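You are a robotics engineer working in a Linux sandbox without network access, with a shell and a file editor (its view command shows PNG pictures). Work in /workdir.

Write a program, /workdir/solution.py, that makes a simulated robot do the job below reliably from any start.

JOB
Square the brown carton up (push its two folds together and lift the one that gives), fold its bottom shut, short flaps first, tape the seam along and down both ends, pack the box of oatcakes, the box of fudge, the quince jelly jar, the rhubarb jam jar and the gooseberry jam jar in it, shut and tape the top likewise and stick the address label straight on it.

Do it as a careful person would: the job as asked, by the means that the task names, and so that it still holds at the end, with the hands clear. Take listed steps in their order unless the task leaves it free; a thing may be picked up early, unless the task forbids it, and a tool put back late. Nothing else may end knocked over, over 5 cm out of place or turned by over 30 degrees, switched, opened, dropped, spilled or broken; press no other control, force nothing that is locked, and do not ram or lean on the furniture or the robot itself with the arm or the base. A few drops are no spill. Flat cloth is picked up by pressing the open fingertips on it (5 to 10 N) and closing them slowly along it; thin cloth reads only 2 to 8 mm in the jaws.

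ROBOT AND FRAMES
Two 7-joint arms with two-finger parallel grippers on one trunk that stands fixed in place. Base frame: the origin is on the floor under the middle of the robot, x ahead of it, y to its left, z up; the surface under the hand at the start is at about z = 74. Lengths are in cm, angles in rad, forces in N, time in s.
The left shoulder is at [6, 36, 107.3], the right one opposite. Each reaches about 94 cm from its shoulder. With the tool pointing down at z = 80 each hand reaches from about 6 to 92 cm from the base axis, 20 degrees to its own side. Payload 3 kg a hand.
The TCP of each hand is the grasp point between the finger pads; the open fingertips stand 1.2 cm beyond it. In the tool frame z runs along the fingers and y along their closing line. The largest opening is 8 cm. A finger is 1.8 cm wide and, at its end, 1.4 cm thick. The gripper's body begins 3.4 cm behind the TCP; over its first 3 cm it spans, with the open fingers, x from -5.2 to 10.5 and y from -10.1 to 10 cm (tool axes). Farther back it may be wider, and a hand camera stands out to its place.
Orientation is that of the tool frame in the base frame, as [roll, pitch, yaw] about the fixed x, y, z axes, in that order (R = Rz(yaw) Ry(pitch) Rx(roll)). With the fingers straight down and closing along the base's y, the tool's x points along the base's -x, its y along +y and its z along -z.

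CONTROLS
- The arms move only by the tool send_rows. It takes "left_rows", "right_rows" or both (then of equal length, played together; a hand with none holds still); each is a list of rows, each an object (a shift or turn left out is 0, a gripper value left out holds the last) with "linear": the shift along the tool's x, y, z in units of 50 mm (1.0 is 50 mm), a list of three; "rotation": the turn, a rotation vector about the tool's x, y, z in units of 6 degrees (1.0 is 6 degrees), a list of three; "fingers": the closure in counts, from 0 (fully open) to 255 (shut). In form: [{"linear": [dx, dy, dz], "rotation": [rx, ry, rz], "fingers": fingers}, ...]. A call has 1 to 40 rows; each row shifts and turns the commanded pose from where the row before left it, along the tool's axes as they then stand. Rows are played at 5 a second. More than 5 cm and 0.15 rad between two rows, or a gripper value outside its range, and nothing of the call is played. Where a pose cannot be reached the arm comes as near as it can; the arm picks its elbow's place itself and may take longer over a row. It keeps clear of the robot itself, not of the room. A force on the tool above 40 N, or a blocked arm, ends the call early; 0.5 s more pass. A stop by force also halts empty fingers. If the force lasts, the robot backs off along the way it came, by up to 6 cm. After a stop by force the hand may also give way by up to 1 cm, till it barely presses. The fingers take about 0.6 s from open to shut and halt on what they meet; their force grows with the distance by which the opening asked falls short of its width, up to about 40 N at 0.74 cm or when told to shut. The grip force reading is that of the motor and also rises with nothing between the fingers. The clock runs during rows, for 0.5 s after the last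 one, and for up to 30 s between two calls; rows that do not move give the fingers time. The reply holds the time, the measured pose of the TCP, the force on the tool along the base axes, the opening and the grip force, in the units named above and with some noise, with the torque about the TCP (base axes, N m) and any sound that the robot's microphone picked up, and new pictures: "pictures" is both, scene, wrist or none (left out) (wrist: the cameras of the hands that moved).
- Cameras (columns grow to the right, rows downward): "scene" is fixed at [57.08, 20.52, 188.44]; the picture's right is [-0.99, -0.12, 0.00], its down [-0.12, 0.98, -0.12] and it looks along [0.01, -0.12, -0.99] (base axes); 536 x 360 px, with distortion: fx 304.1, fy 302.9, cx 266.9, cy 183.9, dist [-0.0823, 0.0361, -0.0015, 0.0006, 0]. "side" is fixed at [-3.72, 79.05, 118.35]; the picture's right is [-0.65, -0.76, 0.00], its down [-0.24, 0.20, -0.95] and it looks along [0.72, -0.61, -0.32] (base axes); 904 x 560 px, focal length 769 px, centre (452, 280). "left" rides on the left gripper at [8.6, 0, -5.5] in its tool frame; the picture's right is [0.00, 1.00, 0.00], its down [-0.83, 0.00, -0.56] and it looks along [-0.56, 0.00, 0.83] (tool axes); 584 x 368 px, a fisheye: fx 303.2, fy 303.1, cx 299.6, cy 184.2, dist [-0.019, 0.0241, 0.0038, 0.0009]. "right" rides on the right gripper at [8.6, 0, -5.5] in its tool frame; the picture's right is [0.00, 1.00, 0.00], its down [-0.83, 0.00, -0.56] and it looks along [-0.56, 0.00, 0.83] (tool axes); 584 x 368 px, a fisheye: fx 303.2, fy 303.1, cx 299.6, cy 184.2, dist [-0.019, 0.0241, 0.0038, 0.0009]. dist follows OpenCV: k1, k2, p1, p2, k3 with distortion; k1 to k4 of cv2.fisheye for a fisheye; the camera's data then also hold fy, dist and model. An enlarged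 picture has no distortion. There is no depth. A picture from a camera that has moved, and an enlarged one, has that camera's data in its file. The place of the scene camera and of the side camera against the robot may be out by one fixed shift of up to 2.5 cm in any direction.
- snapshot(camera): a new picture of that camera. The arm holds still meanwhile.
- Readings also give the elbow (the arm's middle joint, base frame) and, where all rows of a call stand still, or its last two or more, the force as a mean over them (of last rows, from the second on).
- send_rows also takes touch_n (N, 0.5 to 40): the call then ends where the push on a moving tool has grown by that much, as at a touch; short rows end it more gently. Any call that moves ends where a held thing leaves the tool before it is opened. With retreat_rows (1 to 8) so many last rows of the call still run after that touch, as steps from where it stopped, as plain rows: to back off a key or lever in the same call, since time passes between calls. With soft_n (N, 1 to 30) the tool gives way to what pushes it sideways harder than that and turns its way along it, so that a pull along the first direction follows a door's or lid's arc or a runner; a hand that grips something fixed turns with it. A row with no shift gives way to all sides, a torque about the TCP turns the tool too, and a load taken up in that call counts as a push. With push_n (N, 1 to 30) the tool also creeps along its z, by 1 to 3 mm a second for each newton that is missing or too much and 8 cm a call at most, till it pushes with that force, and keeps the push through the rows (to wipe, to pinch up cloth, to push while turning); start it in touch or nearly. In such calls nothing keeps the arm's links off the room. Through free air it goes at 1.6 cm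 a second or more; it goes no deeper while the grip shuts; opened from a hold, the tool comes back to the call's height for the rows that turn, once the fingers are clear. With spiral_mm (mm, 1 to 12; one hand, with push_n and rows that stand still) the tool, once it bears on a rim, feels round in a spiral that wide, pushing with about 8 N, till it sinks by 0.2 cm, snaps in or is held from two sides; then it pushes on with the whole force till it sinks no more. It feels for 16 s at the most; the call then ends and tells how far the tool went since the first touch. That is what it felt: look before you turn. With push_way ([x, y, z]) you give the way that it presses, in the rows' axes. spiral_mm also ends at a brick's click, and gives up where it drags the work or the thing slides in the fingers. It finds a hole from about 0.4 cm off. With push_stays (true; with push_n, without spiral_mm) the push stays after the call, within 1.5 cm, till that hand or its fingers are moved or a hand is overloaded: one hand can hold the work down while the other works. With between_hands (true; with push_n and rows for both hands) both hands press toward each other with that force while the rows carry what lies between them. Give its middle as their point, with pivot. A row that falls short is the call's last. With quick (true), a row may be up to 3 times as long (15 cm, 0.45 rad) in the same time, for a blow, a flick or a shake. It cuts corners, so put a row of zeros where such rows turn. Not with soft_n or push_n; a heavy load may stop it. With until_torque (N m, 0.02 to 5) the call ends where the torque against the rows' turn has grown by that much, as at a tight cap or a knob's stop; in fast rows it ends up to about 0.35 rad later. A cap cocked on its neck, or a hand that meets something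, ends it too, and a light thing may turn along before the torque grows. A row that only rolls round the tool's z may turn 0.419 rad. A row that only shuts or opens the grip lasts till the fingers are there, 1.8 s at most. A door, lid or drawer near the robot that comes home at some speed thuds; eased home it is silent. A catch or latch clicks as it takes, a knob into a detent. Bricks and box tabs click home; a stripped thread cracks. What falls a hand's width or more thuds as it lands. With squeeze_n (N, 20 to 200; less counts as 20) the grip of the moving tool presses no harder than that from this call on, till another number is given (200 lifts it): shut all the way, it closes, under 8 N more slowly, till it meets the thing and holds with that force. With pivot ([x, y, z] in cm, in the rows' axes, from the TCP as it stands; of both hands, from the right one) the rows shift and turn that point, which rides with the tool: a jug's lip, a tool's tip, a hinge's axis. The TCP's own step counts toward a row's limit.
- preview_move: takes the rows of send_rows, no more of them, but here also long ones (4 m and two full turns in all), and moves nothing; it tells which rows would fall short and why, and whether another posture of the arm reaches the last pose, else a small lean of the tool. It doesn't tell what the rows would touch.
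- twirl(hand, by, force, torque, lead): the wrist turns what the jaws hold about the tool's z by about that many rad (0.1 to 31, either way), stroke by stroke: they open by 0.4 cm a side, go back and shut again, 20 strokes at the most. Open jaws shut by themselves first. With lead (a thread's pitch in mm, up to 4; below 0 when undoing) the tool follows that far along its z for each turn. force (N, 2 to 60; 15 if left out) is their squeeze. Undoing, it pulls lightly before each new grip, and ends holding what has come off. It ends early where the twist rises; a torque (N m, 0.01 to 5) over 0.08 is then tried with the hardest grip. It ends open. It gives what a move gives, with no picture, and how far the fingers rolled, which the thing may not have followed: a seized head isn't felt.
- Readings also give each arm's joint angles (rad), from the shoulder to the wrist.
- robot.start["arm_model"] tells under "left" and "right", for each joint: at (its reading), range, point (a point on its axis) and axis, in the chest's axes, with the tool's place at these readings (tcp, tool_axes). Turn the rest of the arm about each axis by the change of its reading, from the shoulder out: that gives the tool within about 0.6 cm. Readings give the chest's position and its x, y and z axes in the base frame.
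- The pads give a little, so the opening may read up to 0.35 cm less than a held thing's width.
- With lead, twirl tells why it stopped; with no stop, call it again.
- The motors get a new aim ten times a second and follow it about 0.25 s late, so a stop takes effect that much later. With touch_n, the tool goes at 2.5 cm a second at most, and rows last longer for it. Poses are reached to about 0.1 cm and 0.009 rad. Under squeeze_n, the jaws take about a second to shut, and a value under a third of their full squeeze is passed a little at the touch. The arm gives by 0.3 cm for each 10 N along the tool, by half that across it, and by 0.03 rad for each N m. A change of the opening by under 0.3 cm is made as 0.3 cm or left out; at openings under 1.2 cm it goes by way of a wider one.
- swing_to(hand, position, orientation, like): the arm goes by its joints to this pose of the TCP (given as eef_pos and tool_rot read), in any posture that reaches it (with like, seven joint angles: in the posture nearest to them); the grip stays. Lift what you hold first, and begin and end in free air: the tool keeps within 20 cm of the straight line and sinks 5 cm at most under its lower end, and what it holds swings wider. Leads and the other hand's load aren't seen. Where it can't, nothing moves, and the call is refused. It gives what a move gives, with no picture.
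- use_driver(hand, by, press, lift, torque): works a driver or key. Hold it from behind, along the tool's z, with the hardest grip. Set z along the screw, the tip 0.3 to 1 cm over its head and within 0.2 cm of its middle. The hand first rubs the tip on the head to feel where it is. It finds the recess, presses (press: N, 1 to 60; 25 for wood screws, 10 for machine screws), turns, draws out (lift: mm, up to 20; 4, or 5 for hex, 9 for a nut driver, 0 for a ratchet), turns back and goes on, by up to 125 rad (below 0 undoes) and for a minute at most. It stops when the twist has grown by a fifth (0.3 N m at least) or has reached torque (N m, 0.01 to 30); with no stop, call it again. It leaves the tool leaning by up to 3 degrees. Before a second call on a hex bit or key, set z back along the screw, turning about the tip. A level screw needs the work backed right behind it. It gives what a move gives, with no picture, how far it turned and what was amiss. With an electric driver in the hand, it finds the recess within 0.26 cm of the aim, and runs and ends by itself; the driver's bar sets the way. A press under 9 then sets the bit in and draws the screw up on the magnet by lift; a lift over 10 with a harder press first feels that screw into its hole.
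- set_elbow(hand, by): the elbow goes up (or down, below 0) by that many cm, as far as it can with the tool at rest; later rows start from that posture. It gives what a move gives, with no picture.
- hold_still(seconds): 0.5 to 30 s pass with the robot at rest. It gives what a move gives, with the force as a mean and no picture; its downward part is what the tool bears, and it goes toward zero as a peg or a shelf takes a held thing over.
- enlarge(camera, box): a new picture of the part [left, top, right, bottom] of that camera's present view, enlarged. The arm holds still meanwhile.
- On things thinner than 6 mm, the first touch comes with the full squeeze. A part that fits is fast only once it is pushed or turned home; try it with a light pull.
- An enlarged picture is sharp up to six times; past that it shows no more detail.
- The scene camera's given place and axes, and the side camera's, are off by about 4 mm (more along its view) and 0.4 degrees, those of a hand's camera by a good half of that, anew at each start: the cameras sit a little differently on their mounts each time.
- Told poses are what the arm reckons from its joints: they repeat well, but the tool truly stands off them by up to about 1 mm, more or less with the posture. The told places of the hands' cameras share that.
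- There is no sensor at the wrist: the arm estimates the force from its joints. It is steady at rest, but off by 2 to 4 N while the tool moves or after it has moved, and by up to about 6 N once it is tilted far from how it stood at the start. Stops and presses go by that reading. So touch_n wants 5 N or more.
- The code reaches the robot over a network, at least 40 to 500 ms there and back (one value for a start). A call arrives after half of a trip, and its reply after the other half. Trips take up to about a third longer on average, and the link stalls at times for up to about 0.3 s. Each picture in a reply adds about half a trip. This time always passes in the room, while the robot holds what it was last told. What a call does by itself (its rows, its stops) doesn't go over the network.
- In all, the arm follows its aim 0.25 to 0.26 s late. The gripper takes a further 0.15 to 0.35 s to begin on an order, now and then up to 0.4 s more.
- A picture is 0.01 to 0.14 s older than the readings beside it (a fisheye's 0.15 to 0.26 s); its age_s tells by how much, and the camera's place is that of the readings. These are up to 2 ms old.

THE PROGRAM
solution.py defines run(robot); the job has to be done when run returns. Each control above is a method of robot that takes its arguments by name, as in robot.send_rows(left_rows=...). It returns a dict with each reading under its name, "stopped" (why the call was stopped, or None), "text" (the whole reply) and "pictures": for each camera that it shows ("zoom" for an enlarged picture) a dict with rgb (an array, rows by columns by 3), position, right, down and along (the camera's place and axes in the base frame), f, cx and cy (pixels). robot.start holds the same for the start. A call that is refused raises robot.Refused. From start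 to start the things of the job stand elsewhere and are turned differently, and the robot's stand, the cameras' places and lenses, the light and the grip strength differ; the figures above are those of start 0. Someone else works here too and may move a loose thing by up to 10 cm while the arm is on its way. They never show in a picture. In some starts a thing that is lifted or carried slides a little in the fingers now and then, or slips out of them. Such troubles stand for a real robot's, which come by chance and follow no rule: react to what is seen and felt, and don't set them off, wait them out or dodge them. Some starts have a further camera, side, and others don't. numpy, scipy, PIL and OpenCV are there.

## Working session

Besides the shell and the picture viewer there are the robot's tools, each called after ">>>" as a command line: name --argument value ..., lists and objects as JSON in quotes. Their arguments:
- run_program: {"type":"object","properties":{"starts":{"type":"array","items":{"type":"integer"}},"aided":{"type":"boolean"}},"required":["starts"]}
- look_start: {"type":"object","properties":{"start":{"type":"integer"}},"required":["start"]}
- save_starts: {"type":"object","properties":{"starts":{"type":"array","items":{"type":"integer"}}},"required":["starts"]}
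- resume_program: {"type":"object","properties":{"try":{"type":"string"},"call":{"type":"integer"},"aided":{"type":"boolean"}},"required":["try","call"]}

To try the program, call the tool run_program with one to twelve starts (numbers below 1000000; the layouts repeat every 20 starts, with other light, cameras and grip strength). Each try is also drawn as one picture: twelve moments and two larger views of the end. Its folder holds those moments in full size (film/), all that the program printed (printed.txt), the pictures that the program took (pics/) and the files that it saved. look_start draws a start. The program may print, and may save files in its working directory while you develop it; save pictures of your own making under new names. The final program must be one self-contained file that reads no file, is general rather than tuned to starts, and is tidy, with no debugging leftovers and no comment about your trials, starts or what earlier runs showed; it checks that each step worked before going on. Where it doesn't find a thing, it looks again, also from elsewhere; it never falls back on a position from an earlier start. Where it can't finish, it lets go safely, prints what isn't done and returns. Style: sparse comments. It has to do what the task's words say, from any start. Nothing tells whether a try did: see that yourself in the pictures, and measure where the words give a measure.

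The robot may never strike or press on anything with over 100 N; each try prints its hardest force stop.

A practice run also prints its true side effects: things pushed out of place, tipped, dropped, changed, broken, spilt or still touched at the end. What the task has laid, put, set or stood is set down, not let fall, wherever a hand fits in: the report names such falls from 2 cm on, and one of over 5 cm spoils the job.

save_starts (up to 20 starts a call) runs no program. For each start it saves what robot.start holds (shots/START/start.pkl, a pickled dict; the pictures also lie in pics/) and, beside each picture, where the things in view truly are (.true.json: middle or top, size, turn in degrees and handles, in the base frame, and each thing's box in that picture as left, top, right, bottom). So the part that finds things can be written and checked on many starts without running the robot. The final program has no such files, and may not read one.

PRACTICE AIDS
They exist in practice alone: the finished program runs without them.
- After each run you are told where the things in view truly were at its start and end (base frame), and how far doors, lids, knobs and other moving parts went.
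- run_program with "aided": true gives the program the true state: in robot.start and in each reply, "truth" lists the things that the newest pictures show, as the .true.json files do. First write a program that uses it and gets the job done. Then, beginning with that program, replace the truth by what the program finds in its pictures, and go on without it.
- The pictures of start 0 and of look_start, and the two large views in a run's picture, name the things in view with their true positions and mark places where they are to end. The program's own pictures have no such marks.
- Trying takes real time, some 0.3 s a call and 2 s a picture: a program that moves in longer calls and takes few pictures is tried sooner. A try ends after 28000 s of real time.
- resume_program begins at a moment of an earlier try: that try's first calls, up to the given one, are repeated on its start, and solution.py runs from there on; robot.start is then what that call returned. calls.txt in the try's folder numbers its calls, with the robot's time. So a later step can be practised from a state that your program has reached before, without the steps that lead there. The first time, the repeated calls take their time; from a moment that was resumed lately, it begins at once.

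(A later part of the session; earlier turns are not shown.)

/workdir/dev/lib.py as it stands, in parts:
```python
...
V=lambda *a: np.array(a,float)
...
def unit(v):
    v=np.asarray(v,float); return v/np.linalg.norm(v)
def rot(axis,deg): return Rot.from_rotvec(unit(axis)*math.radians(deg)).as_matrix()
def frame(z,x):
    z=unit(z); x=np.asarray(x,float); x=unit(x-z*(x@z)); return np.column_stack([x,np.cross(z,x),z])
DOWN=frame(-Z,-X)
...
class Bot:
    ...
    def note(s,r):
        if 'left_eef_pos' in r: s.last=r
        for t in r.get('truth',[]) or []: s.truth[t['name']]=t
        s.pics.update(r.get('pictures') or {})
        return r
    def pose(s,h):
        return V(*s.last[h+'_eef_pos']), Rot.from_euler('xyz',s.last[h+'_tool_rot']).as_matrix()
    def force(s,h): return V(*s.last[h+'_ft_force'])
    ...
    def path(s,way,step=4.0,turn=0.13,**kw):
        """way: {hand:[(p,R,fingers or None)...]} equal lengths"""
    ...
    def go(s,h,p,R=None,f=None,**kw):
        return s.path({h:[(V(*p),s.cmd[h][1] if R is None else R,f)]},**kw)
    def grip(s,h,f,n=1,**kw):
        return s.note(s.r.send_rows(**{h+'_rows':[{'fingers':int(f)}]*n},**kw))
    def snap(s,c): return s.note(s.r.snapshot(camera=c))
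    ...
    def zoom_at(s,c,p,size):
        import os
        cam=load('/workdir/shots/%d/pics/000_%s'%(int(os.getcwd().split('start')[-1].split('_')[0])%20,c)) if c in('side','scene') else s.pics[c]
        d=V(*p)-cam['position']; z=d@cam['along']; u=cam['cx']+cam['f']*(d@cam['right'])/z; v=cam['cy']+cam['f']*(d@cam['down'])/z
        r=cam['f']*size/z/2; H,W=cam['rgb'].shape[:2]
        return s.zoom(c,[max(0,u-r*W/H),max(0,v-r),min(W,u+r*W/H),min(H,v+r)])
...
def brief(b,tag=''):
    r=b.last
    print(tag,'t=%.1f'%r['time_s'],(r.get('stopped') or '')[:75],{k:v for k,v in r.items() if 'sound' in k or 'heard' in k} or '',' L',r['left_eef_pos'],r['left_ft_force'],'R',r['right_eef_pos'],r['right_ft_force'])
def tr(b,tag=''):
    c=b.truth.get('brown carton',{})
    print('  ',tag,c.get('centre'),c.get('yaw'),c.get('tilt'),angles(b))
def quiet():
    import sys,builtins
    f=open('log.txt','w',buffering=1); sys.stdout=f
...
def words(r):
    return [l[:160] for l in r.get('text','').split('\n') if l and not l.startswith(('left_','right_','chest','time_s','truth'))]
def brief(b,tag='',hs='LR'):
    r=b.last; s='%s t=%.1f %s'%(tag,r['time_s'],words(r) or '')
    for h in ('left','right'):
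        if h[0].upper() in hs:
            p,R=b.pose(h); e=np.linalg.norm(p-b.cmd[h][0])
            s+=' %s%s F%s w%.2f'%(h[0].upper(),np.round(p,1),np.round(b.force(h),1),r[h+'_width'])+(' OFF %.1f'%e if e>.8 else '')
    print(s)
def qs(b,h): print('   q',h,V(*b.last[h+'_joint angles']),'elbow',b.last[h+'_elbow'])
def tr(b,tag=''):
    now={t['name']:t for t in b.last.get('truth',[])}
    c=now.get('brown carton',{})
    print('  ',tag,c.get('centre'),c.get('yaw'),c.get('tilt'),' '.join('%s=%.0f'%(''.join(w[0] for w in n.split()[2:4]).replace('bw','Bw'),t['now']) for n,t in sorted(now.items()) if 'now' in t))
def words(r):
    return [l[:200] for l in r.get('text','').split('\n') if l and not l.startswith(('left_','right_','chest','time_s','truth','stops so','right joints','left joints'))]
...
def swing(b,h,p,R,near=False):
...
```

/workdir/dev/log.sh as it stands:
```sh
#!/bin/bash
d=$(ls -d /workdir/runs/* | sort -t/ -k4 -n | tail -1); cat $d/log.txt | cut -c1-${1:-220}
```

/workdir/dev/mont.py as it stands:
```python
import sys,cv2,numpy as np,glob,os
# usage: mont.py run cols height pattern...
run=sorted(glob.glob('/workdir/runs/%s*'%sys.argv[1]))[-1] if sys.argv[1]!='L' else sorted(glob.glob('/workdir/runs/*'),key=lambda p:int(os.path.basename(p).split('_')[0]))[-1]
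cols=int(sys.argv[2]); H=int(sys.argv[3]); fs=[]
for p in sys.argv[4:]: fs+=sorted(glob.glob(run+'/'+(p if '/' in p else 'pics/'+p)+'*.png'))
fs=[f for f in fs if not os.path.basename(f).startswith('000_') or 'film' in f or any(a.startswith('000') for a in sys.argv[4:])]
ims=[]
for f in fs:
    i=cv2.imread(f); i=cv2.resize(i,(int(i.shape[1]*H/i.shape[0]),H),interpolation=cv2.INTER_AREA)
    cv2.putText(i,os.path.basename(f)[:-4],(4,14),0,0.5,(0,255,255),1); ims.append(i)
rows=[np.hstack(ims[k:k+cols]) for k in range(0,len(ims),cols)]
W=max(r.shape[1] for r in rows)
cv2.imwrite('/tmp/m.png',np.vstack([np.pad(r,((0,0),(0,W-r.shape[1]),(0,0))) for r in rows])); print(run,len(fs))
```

```bash
cd /workdir; dev/log.sh 200; python3 dev/mont.py L 2 400 '*zoom'
```

```text
[50.05  1.15 90.7 ] [49.3 -6.  90.7] [50.8  8.3 90.7]
   swing left e0.000 [ 0.61  0.02  0.    2.14 -0.    0.99 -1.02] got [ 0.37  0.02  0.25  2.14 -0.01  0.98 -1.01] t=109.2 
   swing right e0.000 [ 0.42 -0.21  0.01  2.43  0.56  0.79 -1.46] got [ 0.43 -0.21 -0.01  2.43  0.55  0.79 -1.45] t=112.5 
held t=115.0  L[50.3  4.8 91.9] F[-1.9  2.1  5.2] w8.00 R[ 49.  -11.6 104.8] F[-1.2 -1.1 -1.1] w8.00
    [51.2, 8.2, 85.9] 177.0 90 bb=-2 Bw=93 fb=-0 ft=1 lb=88 lw=87 rb=88 rw=87
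41 t=119.3  L[50.3  4.8 91.9] F[-0.6  1.4  4.9] w8.00 R[49.6 -2.7 97. ] F[-0.8 -2.6  3.7] w4.20
    [51.2, 8.3, 85.9] 177.0 90 bb=39 Bw=93 fb=-0 ft=1 lb=88 lw=87 rb=88 rw=87
left up t=121.7  L[ 50.6  11.1 103.7] F[-0.2 -0.3 -1.6] w4.20 R[49.6 -2.7 97. ] F[-0.5 -3.   3.3] w4.20
    [51.2, 8.3, 85.9] 177.0 90 bb=39 bt=0 Bw=93 fb=-0 lb=82 lw=87 rb=88 rw=87
55 t=122.7  L[ 50.6  11.1 103.8] F[-0.2 -0.6 -1.5] w4.20 R[49.6 -1.7 96.1] F[-1.5 -3.3  7.7] w4.20
    [51.2, 8.4, 85.9] 177.0 90 bb=50 bt=-0 Bw=93 fb=-0 lb=85 lw=87 rb=89 rw=87
85 t=124.4  L[ 50.6  11.1 103.8] F[-0.2 -0.2 -1.5] w4.20 R[49.6 -0.4 93.2] F[-0.6 -1.4  5.3] w4.20
    [51.2, 8.3, 85.9] 177.0 90 bb=81 bt=1 Bw=93 fb=-0 lb=89 lw=87 rb=89 rw=87
91 t=125.2  L[ 50.6  11.1 103.8] F[-0.3 -0.2 -1.5] w4.20 R[49.6 -0.4 92.5] F[-1.1 -1.1  4.7] w4.20
    [51.2, 8.3, 85.9] 177.0 90 bb=88 bt=1 Bw=93 fb=-0 lb=90 lw=87 rb=90 rw=87
   swing left e0.000 [ 0.43 -0.1   0.    2.32  0.44  0.85 -1.49] got [ 0.44 -0.1  -0.02  2.31  0.44  0.85 -1.49] t=126.6 
0 t=128.7  L[51.3  8.9 98.9] F[-3.6  1.2 11.9] w4.18 R[49.6 -0.4 92.5] F[-1.3 -1.2  4.3] w4.20
    [51.2, 8.3, 85.9] 177.0 90 bb=88 bt=1 Bw=93 fb=-0 lb=90 lw=87 rb=90 rw=87
20 t=130.1  L[51.2  7.  98.5] F[-0.8  4.9  9.7] w4.18 R[49.7 -0.5 92.5] F[-1.8 -3.1  4. ] w4.20
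    [51.2, 8.2, 85.9] 177.0 90 bb=89 bt=2 Bw=93 fb=17 lb=90 lw=87 rb=90 rw=87
52 t=132.2  L[51.   4.3 96.3] F[-0.8  2.9  7. ] w4.18 R[49.7 -0.4 92.5] F[-1.3 -1.9  3.6] w4.20
    [51.2, 8.2, 85.9] 177.0 90 bb=89 bt=1 Bw=93 fb=48 lb=90 lw=87 rb=90 rw=87
right off t=137.9  L[51.   4.2 96.2] F[0.7 2.3 4.8] w4.20 R[ 50. -25. 104.] F[-0.7  0.8 -1.5] w8.00
    [51.2, 8.2, 85.9] 177.0 90 bb=51 Bw=93 fb=48 ft=0 lb=89 lw=87 rb=89 rw=87
85 t=139.6  L[50.9  2.8 93.2] F[-0.2  0.9  5.4] w4.18
    [51.2, 8.2, 85.9] 177.0 90 bb=51 Bw=93 fb=82 ft=1 lb=90 lw=87 rb=89 rw=87
91 t=140.4  L[50.9  2.7 92.6] F[0.1 1.1 5.8] w4.18
    [51.2, 8.2, 85.9] 177.0 90 bb=51 Bw=93 fb=88 ft=1 lb=90 lw=87 rb=89 rw=87
35 t=142.8  L[51.1  5.6 97.2] F[-0.3  1.  -0.6] w4.20
    [51.1, 8.2, 85.9] 177.0 90 bb=51 Bw=93 fb=43 ft=1 lb=88 lw=87 rb=89 rw=87
    [51.1, 8.2, 85.9] 177.0 90 bb=51 Bw=93 fb=43 ft=1 lb=88 lw=87 rb=89 rw=87
   swing left e0.000 [ 0.52 -0.26  0.27  2.52 -0.71  0.51  1.29] got [ 0.52 -0.26  0.27  2.52 -0.71  0.52  1.29] t=149.2 
30 t=151.9  L[43.4  1.5 97.2] F[-1.4  0.6  1.5] w8.00
    [51.1, 8.2, 85.9] 177.0 90 bb=51 Bw=93 fb=43 lb=88 lw=87 rb=89 rt=-0 rw=87
50 t=152.8  L[43.5  1.6 96.1] F[-1.5  1.2  2.3] w5.92
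    [51.1, 8.2, 85.9] 177.0 90 bb=51 Bw=93 fb=48 lb=88 lw=87 rb=89 rt=-0 rw=87
70 t=154.2  L[43.4  1.5 94.6] F[-0.3  0.4  6.5] w3.74
    [51.1, 8.1, 85.9] 177.0 90 bb=68 Bw=93 fb=67 lb=89 lw=87 rb=89 rt=-0 rw=87
88 t=155.6  L[43.4  1.4 93. ] F[-2.7  0.2  8.5] w2.84
    [51.1, 8.1, 85.9] 177.0 90 bb=84 bt=1 Bw=93 fb=84 lb=90 rb=90 rt=-0 rw=87
91 t=156.3  L[43.4  1.4 92.7] F[-3.1  0.3  9.1] w2.84
    [51.1, 8.1, 85.9] 177.0 90 bb=86 bt=1 Bw=93 fb=86 lb=90 rb=90 rt=-0 rw=87
94 t=157.1  L[43.4  1.4 92.4] F[-2.1  0.4  8.6] w2.82
    [51.1, 8.1, 85.9] 177.0 90 bb=90 bt=1 Bw=93 fb=90 lb=90 rb=90 rt=-0 rw=87
   q left [ 0.4   0.07  0.34  2.49 -1.36  0.4   1.92] elbow [13.99, 29.72, 138.3]
[50.4  1.1 90.7] [ 1.   -0.06 -0.  ]
/workdir/runs/025_start10 4
```

```bash
cd /workdir; tail -2 runs/025_start10/calls.txt; cat runs/011_start16/solution.py; cat runs/011_start16/log.txt | cut -c1-220 | head -40; ls runs/011_start16/pics runs/010_start16/pics
```

```text
98 157.1 s send_rows
99 157.2 s enlarge
import sys,os,time
sys.path.insert(0,'/workdir/dev')
from lib import *
def run(robot):
    quiet(); t0=time.time(); print(os.getcwd())
    b=Bot(robot); b.show()
    grip=V(-4.6,-1.6,2.9)
    roller=DOWN.T@(V(14.15,-5.1,2.9)-grip)
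    def T(q,psi):
        Rt=rot(Y,-psi)@frame(Y,Z); return V(*q)-Rt@roller,Rt
    C=V(58.1,8.5,74); y=C[1]-16
    for psi,y in ((10,-12),(45,-5.5)):
        b.go('right',*T((C[0]+7,y,77.5),psi)); f0=b.force('right')
        for z in (75.8,75.3,74.8,74.3):
            b.go('right',*T((C[0]+7,y,z),psi),step=0.3); print(z,b.force('right')-f0, b.truth['red tape gun']['foot_top_z'])
            if (b.force('right')-f0)[2]>13: break
        b.note(robot.hold_still(seconds=2)); print([l for l in b.last['text'].split('\n') if not l.startswith(('left','right','chest'))])
        for x in (5,1,-3):
            b.go('right',*T((C[0]+x,y,z),psi),step=0.6); print(x,b.force('right')-f0)
        b.zoom_at('side',(C[0],y,78),16)
        b.go('right',*T((C[0]-4,y,80),psi),step=0.6); print(b.force('right')-f0)
        b.zoom_at('side',(C[0],y,78),16)
    print(time.time()-t0)
/workdir/runs/011_start16
 t=26.3 stopped: None 
    left [58.22, 12.52, 76.14] [3.137, 0.004, 1.569] F [-1.9, 0.3, 16.8] T [0.21, 0.2, -0.07] w 0.0 21.9 q [ 0.33  0.62  0.08  2.1  -0.11  0.42 -1.07]
    right [58.74, -7.55, 101.98] [1.574, -1.046, -3.141] F [7.9, -3.3, -1.9] T [-0.08, -0.09, 1.03] w 2.21 28.0 q [ 0.22  0.34 -0.07  2.15  1.71  1.49  0.13]
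75.8 [-0.5 -1.8 10.3] [75.0, 107.5]
75.3 [-0.8 -1.5 20.4] [75.0, 107.5]
['time_s: 34.7']
5 [ 2.9 -0.7 20.8]
1 [ 3.1 -1.2 19.4]
-3 [ 3.9  0.2 19.2]
[ 2.1 -1.1  1. ]
75.8 [ 0.1 -0.4  3.1] [74.7, 105.1]
75.3 [-0.7 -0.9 10. ] [74.7, 104.7]
74.8 [-0.4 -0.6  9.6] [74.7, 104.2]
74.3 [-3.2 -0.8  9.4] [74.7, 103.5]
['time_s: 57.7']
5 [ 1.1 -1.1  7.2]
1 [ 1.8 -0.9  7.1]
-3 [ 0.6 -1.7  5.3]
[-0.3 -2.  -1.4]
81.10534691810608
runs/010_start16/pics:
000_left.json
000_left.png
000_right.json
000_right.png
000_scene.json
000_scene.png
000_side.json
000_side.png
001_right.json
001_right.png
015_zoom.json
015_zoom.png
025_zoom.json
025_zoom.png
032_zoom.json
032_zoom.png
034_zoom.json
034_zoom.png
037_zoom.json
037_zoom.png
039_zoom.json
039_zoom.png

runs/011_start16/pics:
025_zoom.json
025_zoom.png
028_zoom.json
028_zoom.png
041_zoom.json
041_zoom.png
044_zoom.json
044_zoom.png
```

View /tmp/m.png

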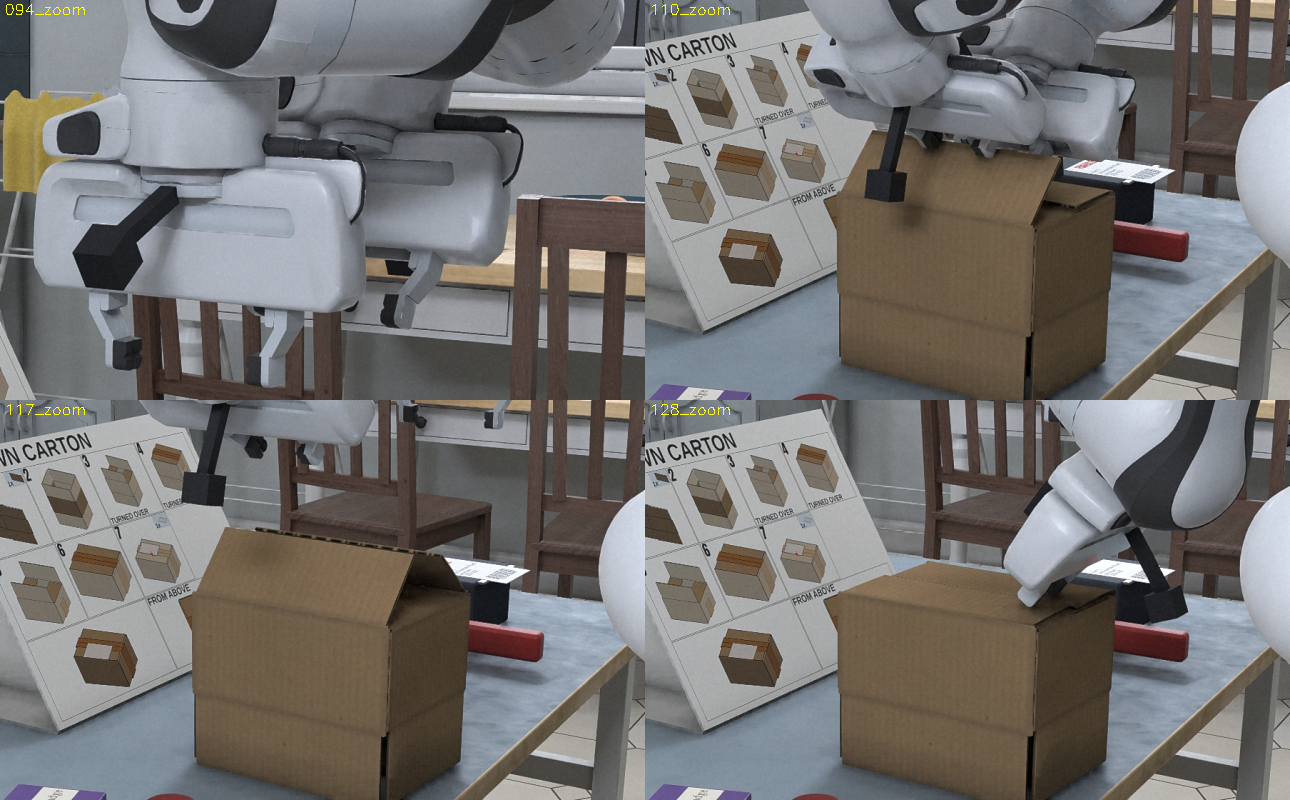

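```bash
cd /workdir; python3 dev/mont.py 010 3 330 '015_zoom' '025_zoom' '032_zoom' '034_zoom' '001_right' '037_zoom'; sed -n 1,30p runs/010_start16/solution.py
```

```text
/workdir/runs/010_start16 6
import sys,os,time
sys.path.insert(0,'/workdir/dev')
from lib import *
def run(robot):
    quiet(); t0=time.time()
    b=Bot(robot)
    b.go('right',V(45,-28,105),DOWN,pictures='wrist')
    g=b.truth['red tape gun']; G=V(*g['centre']); G[2]=74; Rg=rot(Z,g['yaw'])
    grip=V(-4.6,-1.6,2.9); p=G+Rg@grip; R=Rg@DOWN
    b.path({'right':[(p+Z*8,R,100),(p,R,100)]},step=2); b.grip('right',255); print(b.last['right_width'],b.last['right_grasp_force'])
    b.go('right',p+Z*15,R,step=2); b.note(robot.hold_still(seconds=1)); b.show(); print(b.truth['red tape gun'])
    roller=DOWN.T@(V(14.15,-5.1,2.9)-grip)
    def T(q,psi):
        Rt=rot(Y,-psi)@frame(Y,Z); return V(*q)-Rt@roller,Rt
    c=b.truth['brown carton']; C=V(*c['centre'])
    b.go('left',V(C[0],C[1]+4,90),frame(-Z,Y),255); b.go('left',V(C[0],C[1]+4,78)); b.go('left',V(C[0],C[1]+4,75.5),step=0.5); brief(b)
    y=C[1]-16
    b.go('right',*T((C[0]+7,y,84),30)); b.note(robot.hold_still(seconds=1)); b.show(); b.zoom_at('side',(C[0],y,82),30); print(b.truth['red tape gun'])
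    b.go('right',*T((C[0]+7,y,77.5),30))
    for z in (76.6,76.2,75.8):
        b.go('right',*T((C[0]+7,y,z),30),step=0.3); brief(b,z)
    for x in (5,1,-3):
        b.go('right',*T((C[0]+x,y,75.8),30),step=0.6); brief(b,x); print(b.last['right_ft_torque'])
    b.zoom_at('side',(C[0],y,78),16); print(b.truth.keys())
    for psi in (10,-10,-25,-35):
        b.go('right',*T((C[0]-3,y,76.0),psi),turn=0.06); brief(b,psi)
    b.zoom_at('side',(C[0],y,78),16)
    for x,z in ((-4,77),(-6,78),(-8,80)):
        b.go('right',*T((C[0]+x,y,z),-35),step=0.5); brief(b,x)
        b.zoom_at('side',(C[0],y,78),16)
```

View /tmp/m.png

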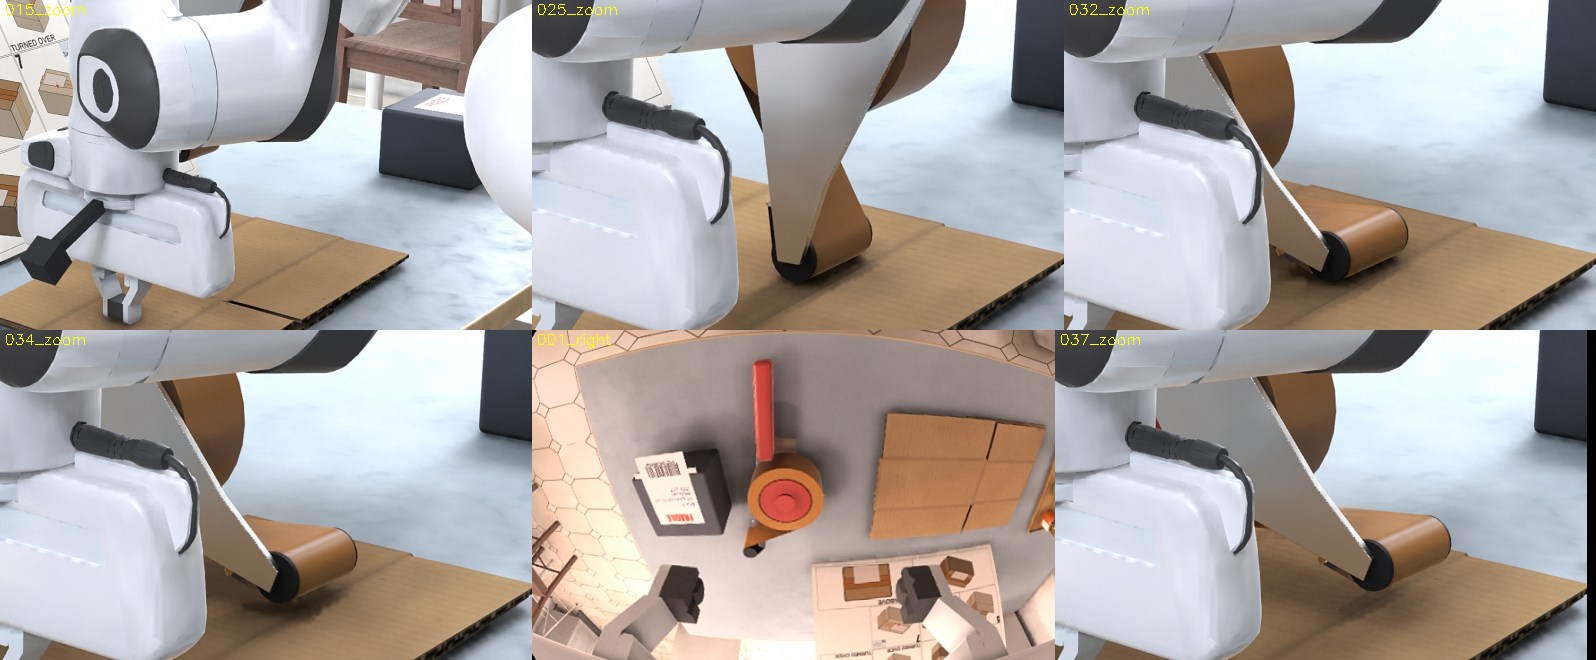

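```bash
cd /workdir; cat > solution.py <<'EOF'
import sys,os
sys.path.insert(0,'/workdir/dev')
from lib import *
def run(robot):
    quiet()
    b=Bot(robot); b.snap('scene')
    M=V(50.4,1.0,91.05); a=unit(V(1,-.055,0)); d=np.cross(Z,a)
    b.go('left',b.cmd['left'][0]-Z*.3); brief(b)
    G=V(57.5,-34.3,74); grip=V(-3.3,-1.6,2.9); p=G+grip
    b.go('right',p+Z*20,DOWN,100); swing(b,'right',p+Z*15,DOWN)
    b.path({'right':[(p+Z*6,DOWN,100),(p,DOWN,100)]},step=2); b.grip('right',255); brief(b,'grip','R'); print(b.last['right_grasp_force'])
    b.go('right',p+Z*22,DOWN,step=3); b.note(robot.hold_still(seconds=.5)); brief(b,'up','R'); print(b.truth['red tape gun'])
    roller=DOWN.T@(V(14.15,-5.1,2.9)-grip)
    def T(x,z,psi):
        Rt=rot(d,-psi)@frame(d,Z); return M+a*x+Z*z-Rt@roller,Rt
    swing(b,'right',T(14,2,10)[0]-d*18,T(0,0,10)[1])
    b.path({'right':[T(14,2,10),T(14,-5,10)]}); b.note(robot.hold_still(seconds=.5)); brief(b,'pre','R'); print(b.truth.get('red tape gun')); qs(b,'right')
    f0=b.force('right'); t0=V(*b.last['right_ft_torque'])
    def rep(tag): print(tag,words(b.last),'F',b.force('right')-f0,'T',V(*b.last['right_ft_torque'])-t0,'w',b.last['right_width'],'L',b.force('left'))
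    for x in (12.2,11.8,11.4,11.0,10.7):
        b.go('right',*T(x,-5,10),step=.3); rep(x)
    b.zoom_at('scene',M+a*10,30)
    for z in (-3.5,-2,-.8):
        b.go('right',*T(10.7,z,10),step=.5); rep(z); tr(b)
    b.zoom_at('scene',M+a*10,30)
    for x,z in ((10.7,0),(10.5,.5),(10,.8),(9,.8),(7,.8),(5,.8)):
        b.go('right',*T(x,z,10),step=.5); rep((x,z))
    tr(b); b.zoom_at('scene',M+a*10,30); b.zoom_at('side',M+a*6,24); print(list(b.truth))
EOF
```

```text
(no output)
```

>>> resume_program --try "runs/025_start10" --call 99 --aided true

```text
start 10: the program ran to its end; ended at 191 s after 29 calls; force stops 1, the hardest at 91 N; side effects: parcel back bottom is still touched; parcel front bottom is still touched; parcel gun is still touched; picture: runs/026_start10/film.png
truly, at the start (base frame, cm): brown carton middle [50.5, -1.3, 74.2], turned -94.0 degrees; box of oatcakes middle [65.4, 41.2, 77.4], turned -73.0 degrees; brown carton inside top [46.3, -1.0, 81.3], turned -94.0 degrees; box of fudge middle [59.1, 31.9, 77.1], turned -73.0 degrees; quince jelly jar middle [46.0, 37.8, 77.5], turned -73.0 degrees; rhubarb jam jar middle [49.7, 29.5, 77.5], turned -73.0 degrees; gooseberry jam jar middle [54.6, 40.5, 77.5], turned -73.0 degrees; address label middle [55.2, -48.4, 81.5], turned -92.0 degrees; preserves tray middle [56.4, 36.4, 74.5], turned -73.0 degrees; brown carton left bottom flap middle [42.7, 2.3, 74.8], turned to 0.0 degrees (shut 90.0, open 0.0); brown carton front bottom flap middle [42.1, -0.7, 74.2], turned to 0.0 degrees (shut 90.0, open 0.0); brown carton back bottom flap middle [41.1, -14.6, 75.1], turned to 0.0 degrees (shut 90.0, open 0.0); brown carton left wall middle [50.7, 1.7, 74.8], turned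 to 2.0 degrees (shut 90.0, open 0.0); brown carton back wall middle [49.5, -15.2, 75.1], turned to 178.0 degrees (shut 90.0, open 0.0); brown carton right bottom flap middle [41.3, -17.7, 74.4], turned to -0.0 degrees (shut 90.0, open 0.0); brown carton left top flap middle [58.6, 1.1, 74.8], turned to 0.0 degrees (shut 90.0, open 0.0)
truly, at the end (base frame, cm): brown carton middle [50.7, 8.2, 85.9], turned 179.0 degrees; box of oatcakes middle [65.4, 41.2, 77.4], turned -73.0 degrees; brown carton inside top [50.6, 1.1, 90.1], turned 179.0 degrees; box of fudge middle [59.1, 31.9, 77.1], turned -73.0 degrees; quince jelly jar middle [46.0, 37.8, 77.5], turned -73.0 degrees; rhubarb jam jar middle [49.7, 29.5, 77.5], turned -73.0 degrees; gooseberry jam jar middle [54.6, 40.5, 77.5], turned -73.0 degrees; address label middle [55.2, -48.4, 81.5], turned -92.0 degrees; brown carton right bottom flap middle [43.6, 1.1, 90.3], turned to 89.7 degrees (shut 90.0, open 0.0); red tape gun middle [58.1, 1.8, 106.9], turned -3.0 degrees; brown carton right wall middle [40.1, 1.3, 85.9], turned to 87.3 degrees (shut 90.0, open 0.0); brown carton back bottom flap middle [49.8, -2.5, 90.7], turned to 90.0 degrees (shut 90.0, open 0.0); brown carton front bottom flap middle [50.6, 4.7, 90.7], turned to 90.0 degrees (shut 90.0, open 0.0); brown carton back wall middle [49.7, -6.1, 85.9], turned to 92.7 degrees (shut 90.0, open 0.0); brown carton left bottom flap middle [56.9, 1.0, 90.3], turned to 89.7 degrees (shut 90.0, open 0.0); brown carton right top flap middle [40.1, 1.4, 77.9], turned to -0.0 degrees (shut 90.0, open 0.0)
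truly, parts that move: brown carton left bottom flap turns from 90 (shut) to 0 (open) degrees: 0 at the start, 0 to 90 on the way, 89.7 at the end; brown carton front bottom flap turns from 90 (shut) to 0 (open) degrees: 0 at the start, -0.3 to 90.3 on the way, 90 at the end; brown carton back bottom flap turns from 90 (shut) to 0 (open) degrees: 0 at the start, -1.5 to 90.3 on the way, 90 at the end; brown carton left wall turns from 90 (shut) to 0 (open) degrees: 2 at the start, 2 to 87.4 on the way, 87.3 at the end; brown carton back wall turns from 90 (shut) to 0 (open) degrees: 178 at the start, 92.6 to 178 on the way, 92.7 at the end; brown carton right bottom flap turns from 90 (shut) to 0 (open) degrees: -0 at the start, -0 to 90 on the way, 89.7 at the end; brown carton left top flap turns from 90 (shut) to 0 (open) degrees: 0 at the start, 0 to 0 on the way, 0 at the end; brown carton right wall turns from 90 (shut) to 0 (open) degrees: 87.1 at the start, 87.1 to 87.4 on the way, 87.3 at the end
```

```bash
cd /workdir; dev/log.sh 300; python3 dev/mont.py L 2 400 '*zoom'
```

```text
 t=158.1  L[43.4  1.4 92.3] F[-2.7  1.7 14.9] w2.82 R[ 50. -25. 104.] F[ 1.7 -0.8 -0.1] w8.00
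   swing right e0.000 [ 0.    0.05 -0.    2.45  0.    0.64  0.  ] got [-0.03  0.05  0.03  2.45 -0.01  0.64  0.01] t=162.2 
grip t=166.2  R[ 54.3 -35.9  78.1] F[-2.8 -0.5  2.2] w2.18
43.0
up t=169.2  R[ 54.3 -36.   98.9] F[-0.5 -0.4 -5.4] w2.18
{'name': 'red tape gun', 'centre': [57.5, -34.3, 97.7], 'size': [30.7, 12.5, 5.8], 'yaw': 0.0, 'tilt': 1, 'foot_top_z': [94.6, 100.9], 'handles': [[48.1, -36.0, 97.8]]}
   swing right e0.000 [-0.09  0.25  0.05  2.04  1.57  1.55  0.67] got [-0.14  0.26  0.11  2.04  1.56  1.54  0.67] t=172.4 
pre t=175.4  R[ 64.8   0.2 103.8] F[ 0.4  0.3 -4.5] w2.18
{'name': 'red tape gun', 'centre': [67.1, 1.3, 100.9], 'size': [30.7, 12.5, 5.8], 'yaw': -4.0, 'tilt': 90, 'foot_top_z': [84.7, 117.1], 'handles': [[63.8, 1.5, 109.8]]}
   q right [0.12 0.47 0.21 1.91 1.77 1.26 0.56] elbow [27.1, -31.81, 131.91]
12.2 [] F [-0.2 -0.7 -1.6] T [ 0.26  0.1  -0.14] w 2.18 L [ 0.3 -0.4  6.5]
11.8 [] F [ 0.7 -0.8  0. ] T [-0.12 -0.13 -0.1 ] w 2.18 L [ 0.3 -0.5  6.9]
11.4 [] F [ 0.  -1.1 -0.3] T [ 0.18 -0.42 -0.41] w 2.18 L [-0.6  0.1  7. ]
11.0 [] F [ 2.3  0.  -0.8] T [ 0.05 -0.47 -0.47] w 2.18 L [-2.5  0.2  7.1]
10.7 ['heard: rip'] F [ 3.7  0.3 -1.3] T [ 0.19 -0.93 -0.41] w 2.18 L [-3.3  0.1  6.6]
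-3.5 ['heard: rip'] F [ 3.2 -1.5 -1.7] T [ 0.16 -0.76 -0.32] w 2.18 L [-4.   0.4  6.9]
    [50.8, 8.2, 85.9] 178.0 90 bb=89 Bw=93 fb=89 lb=90 rb=90 rt=-0 rw=87
-2 ['heard: rip'] F [ 2.1 -0.9 -2.7] T [ 0.23 -0.74 -0.49] w 2.18 L [-4.2  0.5  6.9]
    [50.8, 8.2, 85.9] 178.0 90 bb=89 Bw=93 fb=89 lb=90 rb=90 rt=-0 rw=87
-0.8 [] F [ 1.8 -0.7 -2.1] T [ 0.13 -0.65 -0.34] w 2.18 L [-3.9  0.4  6.7]
    [50.8, 8.2, 85.9] 179.0 90 bb=89 Bw=93 fb=89 lb=90 rb=90 rt=-0 rw=87
(10.7, 0) [] F [ 1.4 -1.5 -0.1] T [ 0.06 -0.36 -0.39] w 2.18 L [-3.8  0.6  6.5]
(10.5, 0.5) [] F [ 1.2 -0.9 -0.1] T [-0.01 -0.56 -0.2 ] w 2.18 L [-3.6  0.2  6.1]
(10, 0.8) [] F [ 0.8 -2.1  1.5] T [ 0.06 -0.49 -0.21] w 2.18 L [-3.3 -0.1  4.6]
(9, 0.8) ['heard: rip'] F [ 2.1 -1.7  7.2] T [ 0.17 -0.3  -0.03] w 2.18 L [-2.4 -0.8  3.4]
(7, 0.8) ['heard: rip'] F [1.2 0.5 5. ] T [ 0.18 -0.18 -0.02] w 2.18 L [-2.2 -0.9  3.1]
(5, 0.8) ['heard: rip'] F [ 1.7 -2.   8.1] T [-0.09 -0.06  0.14] w 2.18 L [-2.5 -1.   3.3]
    [50.7, 8.2, 85.9] 179.0 90 bb=90 Bw=93 fb=90 lb=90 rb=90 rt=-0 rw=87
['brown carton', 'box of oatcakes', 'brown carton inside', 'box of fudge', 'quince jelly jar', 'rhubarb jam jar', 'gooseberry jam jar', 'address label', 'brown carton right bottom flap', 'brown carton right wall', 'brown carton back bottom flap', 'brown carton front bottom flap', 'brown carton back 
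/workdir/runs/026_start10 5
```

View /tmp/m.png

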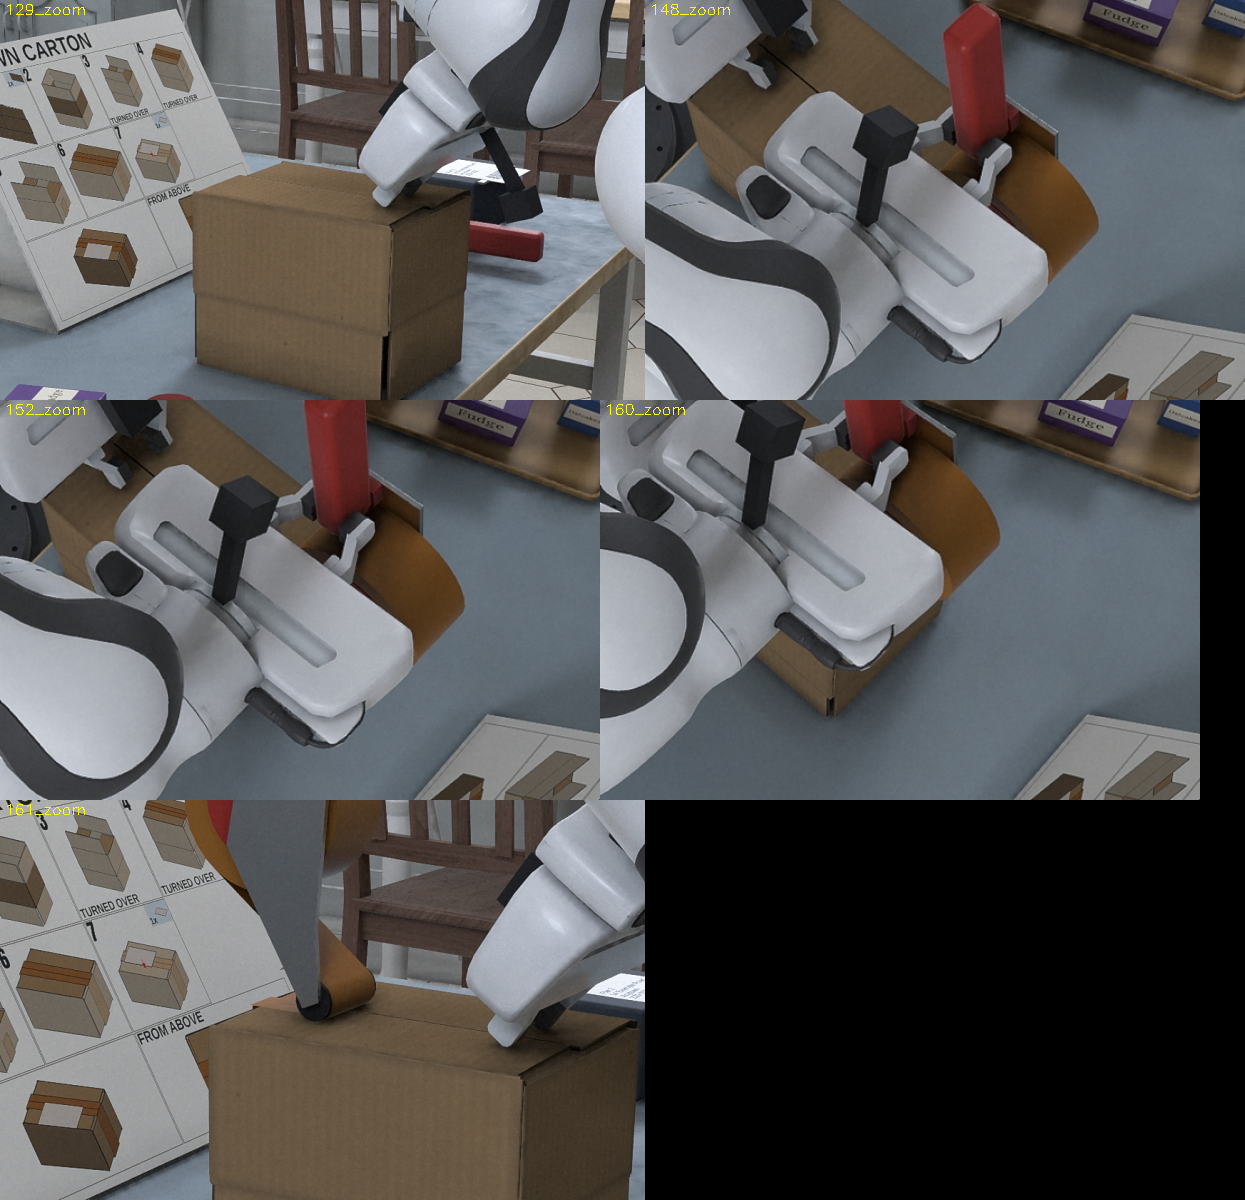

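```bash
cd /workdir; tail -1 runs/026_start10/calls.txt; cat > solution.py <<'EOF'
import sys,os
sys.path.insert(0,'/workdir/dev')
from lib import *
def run(robot):
    quiet()
    b=Bot(robot)
    M=V(50.4,1.0,91.05); a=unit(V(1,-.055,0)); d=np.cross(Z,a)
    grip=V(-3.3,-1.6,2.9)
    roller=DOWN.T@(V(14.15,-5.1,2.9)-grip)
    def T(x,z,psi):
        Rt=rot(d,-psi)@frame(d,Z); return M+a*x+Z*z-Rt@roller,Rt
    def rep(tag): print(tag,words(b.last),'F',b.force('right'),'T',V(*b.last['right_ft_torque']),'w',b.last['right_width'],'L',b.force('left'))
    p,R=b.pose('left'); b.path({'left':[(p+Z*4-a,R,None),(p+Z*8+d*20,R,120)]}); rep('left off'); tr(b)
    RL=frame(-Z,d); swing(b,'left',M+d*22+Z*10,RL)
    b.zoom_at('side',M+a*3,24)
    for x,z,psi in ((0,.8,10),(-5,.8,20),(-9,.8,35)):
        b.go('right',*T(x,z,psi),step=1); rep((x,z))
    tr(b); b.zoom_at('side',M-a*3,24)
    b.path({'left':[(M+a*4+d*5+Z*6,RL,120),(M+a*4+d*5+Z*.7,RL,120)]},step=2); rep('held')
    for x,z,psi in ((-10,.8,45),(-10.7,.3,48),(-10.9,-.5,48),(-10.9,-1.5,48),(-10.9,-3,48),(-10.9,-4.5,48),(-10.9,-6,48)):
        b.go('right',*T(x,z,psi),step=.5); rep((x,z))
    tr(b); b.zoom_at('side',M-a*10-Z*2,16)
    for x,z,psi in ((-10.9,-6,43),(-10.9,-6,38),(-11.5,-6,33),(-13,-6,33),(-15,-6,33)):
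        b.go('right',*T(x,z,psi),step=.5); rep((x,z,psi)); b.zoom_at('side',M-a*10-Z*2,16)
    tr(b)
EOF
```

```text
128 191.2 s enlarge
```

>>> resume_program --try "runs/026_start10" --call 128 --aided true

```text
start 10: the program ran to its end; ended at 223 s after 26 calls; force stops 1, the hardest at 91 N; side effects: parcel gun is still touched; picture: runs/027_start10/film.png
truly, at the start (base frame, cm): brown carton middle [50.5, -1.3, 74.2], turned -94.0 degrees; box of oatcakes middle [65.4, 41.2, 77.4], turned -73.0 degrees; brown carton inside top [46.3, -1.0, 81.3], turned -94.0 degrees; box of fudge middle [59.1, 31.9, 77.1], turned -73.0 degrees; quince jelly jar middle [46.0, 37.8, 77.5], turned -73.0 degrees; rhubarb jam jar middle [49.7, 29.5, 77.5], turned -73.0 degrees; gooseberry jam jar middle [54.6, 40.5, 77.5], turned -73.0 degrees; address label middle [55.2, -48.4, 81.5], turned -92.0 degrees; preserves tray middle [56.4, 36.4, 74.5], turned -73.0 degrees; brown carton left bottom flap middle [42.7, 2.3, 74.8], turned to 0.0 degrees (shut 90.0, open 0.0); brown carton front bottom flap middle [42.1, -0.7, 74.2], turned to 0.0 degrees (shut 90.0, open 0.0); brown carton back bottom flap middle [41.1, -14.6, 75.1], turned to 0.0 degrees (shut 90.0, open 0.0); brown carton left wall middle [50.7, 1.7, 74.8], turned to 2.0 degrees (shut 90.0, open 0.0); brown carton back wall middle [49.5, -15.2, 75.1], turned to 178.0 degrees (shut 90.0, open 0.0); brown carton right bottom flap middle [41.3, -17.7, 74.4], turned to -0.0 degrees (shut 90.0, open 0.0); brown carton left top flap middle [58.6, 1.1, 74.8], turned to 0.0 degrees (shut 90.0, open 0.0)
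truly, at the end (base frame, cm): brown carton middle [50.8, 9.1, 85.9], turned 179.0 degrees; box of oatcakes middle [65.4, 41.2, 77.4], turned -73.0 degrees; brown carton inside top [50.6, 1.9, 90.1], turned 179.0 degrees; box of fudge middle [59.1, 31.9, 77.1], turned -73.0 degrees; quince jelly jar middle [46.0, 37.8, 77.5], turned -73.0 degrees; rhubarb jam jar middle [49.7, 29.5, 77.5], turned -73.0 degrees; gooseberry jam jar middle [54.6, 40.5, 77.5], turned -73.0 degrees; address label middle [55.2, -48.4, 81.5], turned -92.0 degrees; brown carton front bottom flap middle [50.7, 5.5, 90.7], turned to 90.3 degrees (shut 90.0, open 0.0); brown carton left bottom flap middle [56.9, 1.9, 90.3], turned to 90.0 degrees (shut 90.0, open 0.0); red tape gun middle [32.8, 3.7, 102.5], turned 16.0 degrees; brown carton back bottom flap middle [49.8, -1.7, 90.7], turned to 90.0 degrees (shut 90.0, open 0.0); brown carton left wall middle [60.4, 1.6, 85.9], turned to 87.3 degrees (shut 90.0, open 0.0); brown carton right bottom flap middle [43.6, 1.9, 90.3], turned to 90.0 degrees (shut 90.0, open 0.0); brown carton back wall middle [49.8, -5.3, 85.9], turned to 92.7 degrees (shut 90.0, open 0.0); brown carton right wall middle [40.1, 2.2, 85.9], turned to 87.3 degrees (shut 90.0, open 0.0)
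truly, parts that move: brown carton left bottom flap turns from 90 (shut) to 0 (open) degrees: 0 at the start, 0 to 90 on the way, 90 at the end; brown carton front bottom flap turns from 90 (shut) to 0 (open) degrees: 0 at the start, 0 to 90.4 on the way, 90.3 at the end; brown carton back bottom flap turns from 90 (shut) to 0 (open) degrees: 0 at the start, 0 to 90.3 on the way, 90 at the end; brown carton left wall turns from 90 (shut) to 0 (open) degrees: 2 at the start, 2 to 87.3 on the way, 87.3 at the end; brown carton back wall turns from 90 (shut) to 0 (open) degrees: 178 at the start, 92.7 to 178 on the way, 92.7 at the end; brown carton right bottom flap turns from 90 (shut) to 0 (open) degrees: -0 at the start, -0 to 90 on the way, 90 at the end; brown carton left top flap turns from 90 (shut) to 0 (open) degrees: 0 at the start, 0 to 0 on the way, 0 at the end; brown carton right wall turns from 90 (shut) to 0 (open) degrees: 87.2 at the start, 87.2 to 87.3 on the way, 87.3 at the end
```

```bash
cd /workdir; dev/log.sh 300; python3 dev/mont.py L 3 330 '*zoom'
```

```text
left off [] F [0.8 0.6 4.7] T [-0.1   0.16 -0.01] w 2.18 L [-2.  -0.7 -0.2]
    [50.7, 8.3, 85.9] 179.0 90 bb=90 Bw=93 fb=90 lb=90 lw=87 rb=90 rw=87
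   swing left e0.000 [ 0.28 -0.14  0.    2.4   0.    0.88 -1.35] got [ 0.31 -0.14 -0.03  2.4  -0.01  0.88 -1.34] t=197.6 
(0, 0.8) ['heard: rip, rip'] F [0.9 0.2 4.7] T [ 0.    0.23 -0.19] w 2.18 L [0.5 1.2 0.2]
(-5, 0.8) ['heard: rip'] F [ 1.  -0.4  5. ] T [-0.11 -0.18  0.07] w 2.18 L [0.6 1.1 0.3]
(-9, 0.8) ['heard: rip, rip'] F [ 0.1 -0.3  0.4] T [ 0.22 -0.31 -0.25] w 2.18 L [0.1 0.8 0.2]
    [50.7, 8.3, 85.9] 179.0 90 bb=90 fb=90 ft=1 lb=90 lw=87 rb=90 rw=87
held ['the left forearm leant on something, up to 57 N', 'hardest press of base, trunk or arm so far: 55 N', 'stopped in row 12 (left hand): the arm was blocked; the commanded pose is now the measured one'] F [-0.2 -1.5 -3.8] T [ 0.12  0.08 -0.16] w 2.18 L [0.3 0.3 0.9]
(-10, 0.8) ['the left forearm leant on something, up to 7 N', 'hardest press of base, trunk or arm so far: 55 N'] F [ 0.4 -0.6 -0.9] T [-0.01 -0.13 -0.18] w 2.18 L [0.5 0.  0.6]
(-10.7, 0.3) ['hardest press of base, trunk or arm so far: 55 N'] F [ 2.5 -0.2  5.3] T [-0.16 -0.99 -0.05] w 2.18 L [ 0.  -0.2  0.7]
(-10.9, -0.5) ['hardest press of base, trunk or arm so far: 55 N'] F [-2.3  0.  11.5] T [-0.2  -1.23 -0.01] w 2.26 L [ 0.1 -0.2  0.6]
(-10.9, -1.5) ['hardest press of base, trunk or arm so far: 55 N'] F [-1.5 -3.5  8.4] T [-0.14 -1.15 -0.15] w 2.4 L [ 0.  -0.1  0.7]
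(-10.9, -3) ['heard: rip', 'hardest press of base, trunk or arm so far: 55 N'] F [-2.4 -1.5 12.2] T [-0.23 -1.98 -0.29] w 2.58 L [0.1 0.1 0.6]
(-10.9, -4.5) ['hardest press of base, trunk or arm so far: 55 N'] F [-4.1 -2.5 14.3] T [-0.1  -2.47 -0.5 ] w 2.76 L [0.  0.3 0.9]
(-10.9, -6) ['hardest press of base, trunk or arm so far: 55 N'] F [-2.6 -3.2 16.8] T [-0.06 -2.46 -0.38] w 3.02 L [-0.1  0.3  0.7]
    [50.7, 8.6, 85.9] 179.0 90 bb=90 Bw=93 fb=90 ft=3 lb=90 lw=87 rb=90
(-10.9, -6, 43) ['hardest press of base, trunk or arm so far: 55 N'] F [-4.4 -1.8 15.4] T [ 0.52 -2.59 -0.4 ] w 3.08 L [-0.2  0.3  0.5]
(-10.9, -6, 38) ['hardest press of base, trunk or arm so far: 55 N'] F [-4.1 -2.1 16.1] T [ 0.45 -2.7  -0.42] w 3.16 L [2.1 0.  0.4]
(-11.5, -6, 33) ['hardest press of base, trunk or arm so far: 55 N'] F [-12.9  -5.   19.4] T [ 0.67 -2.84 -0.55] w 3.22 L [11.7  3.   0.1]
(-13, -6, 33) ['hardest press of base, trunk or arm so far: 55 N'] F [ 1.3 -1.1 13.6] T [ 0.65 -2.64 -0.21] w 3.28 L [0.8 1.1 0.4]
(-15, -6, 33) ['hardest press of base, trunk or arm so far: 55 N'] F [ 1.  -1.5 12.4] T [ 0.8  -2.33 -0.26] w 3.3 L [0.9 1.1 0.4]
    [50.8, 9.1, 85.9] 179.0 90 bb=90 Bw=93 fb=90 lb=90 lw=87 rb=90 rw=87
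/workdir/runs/027_start10 9
```

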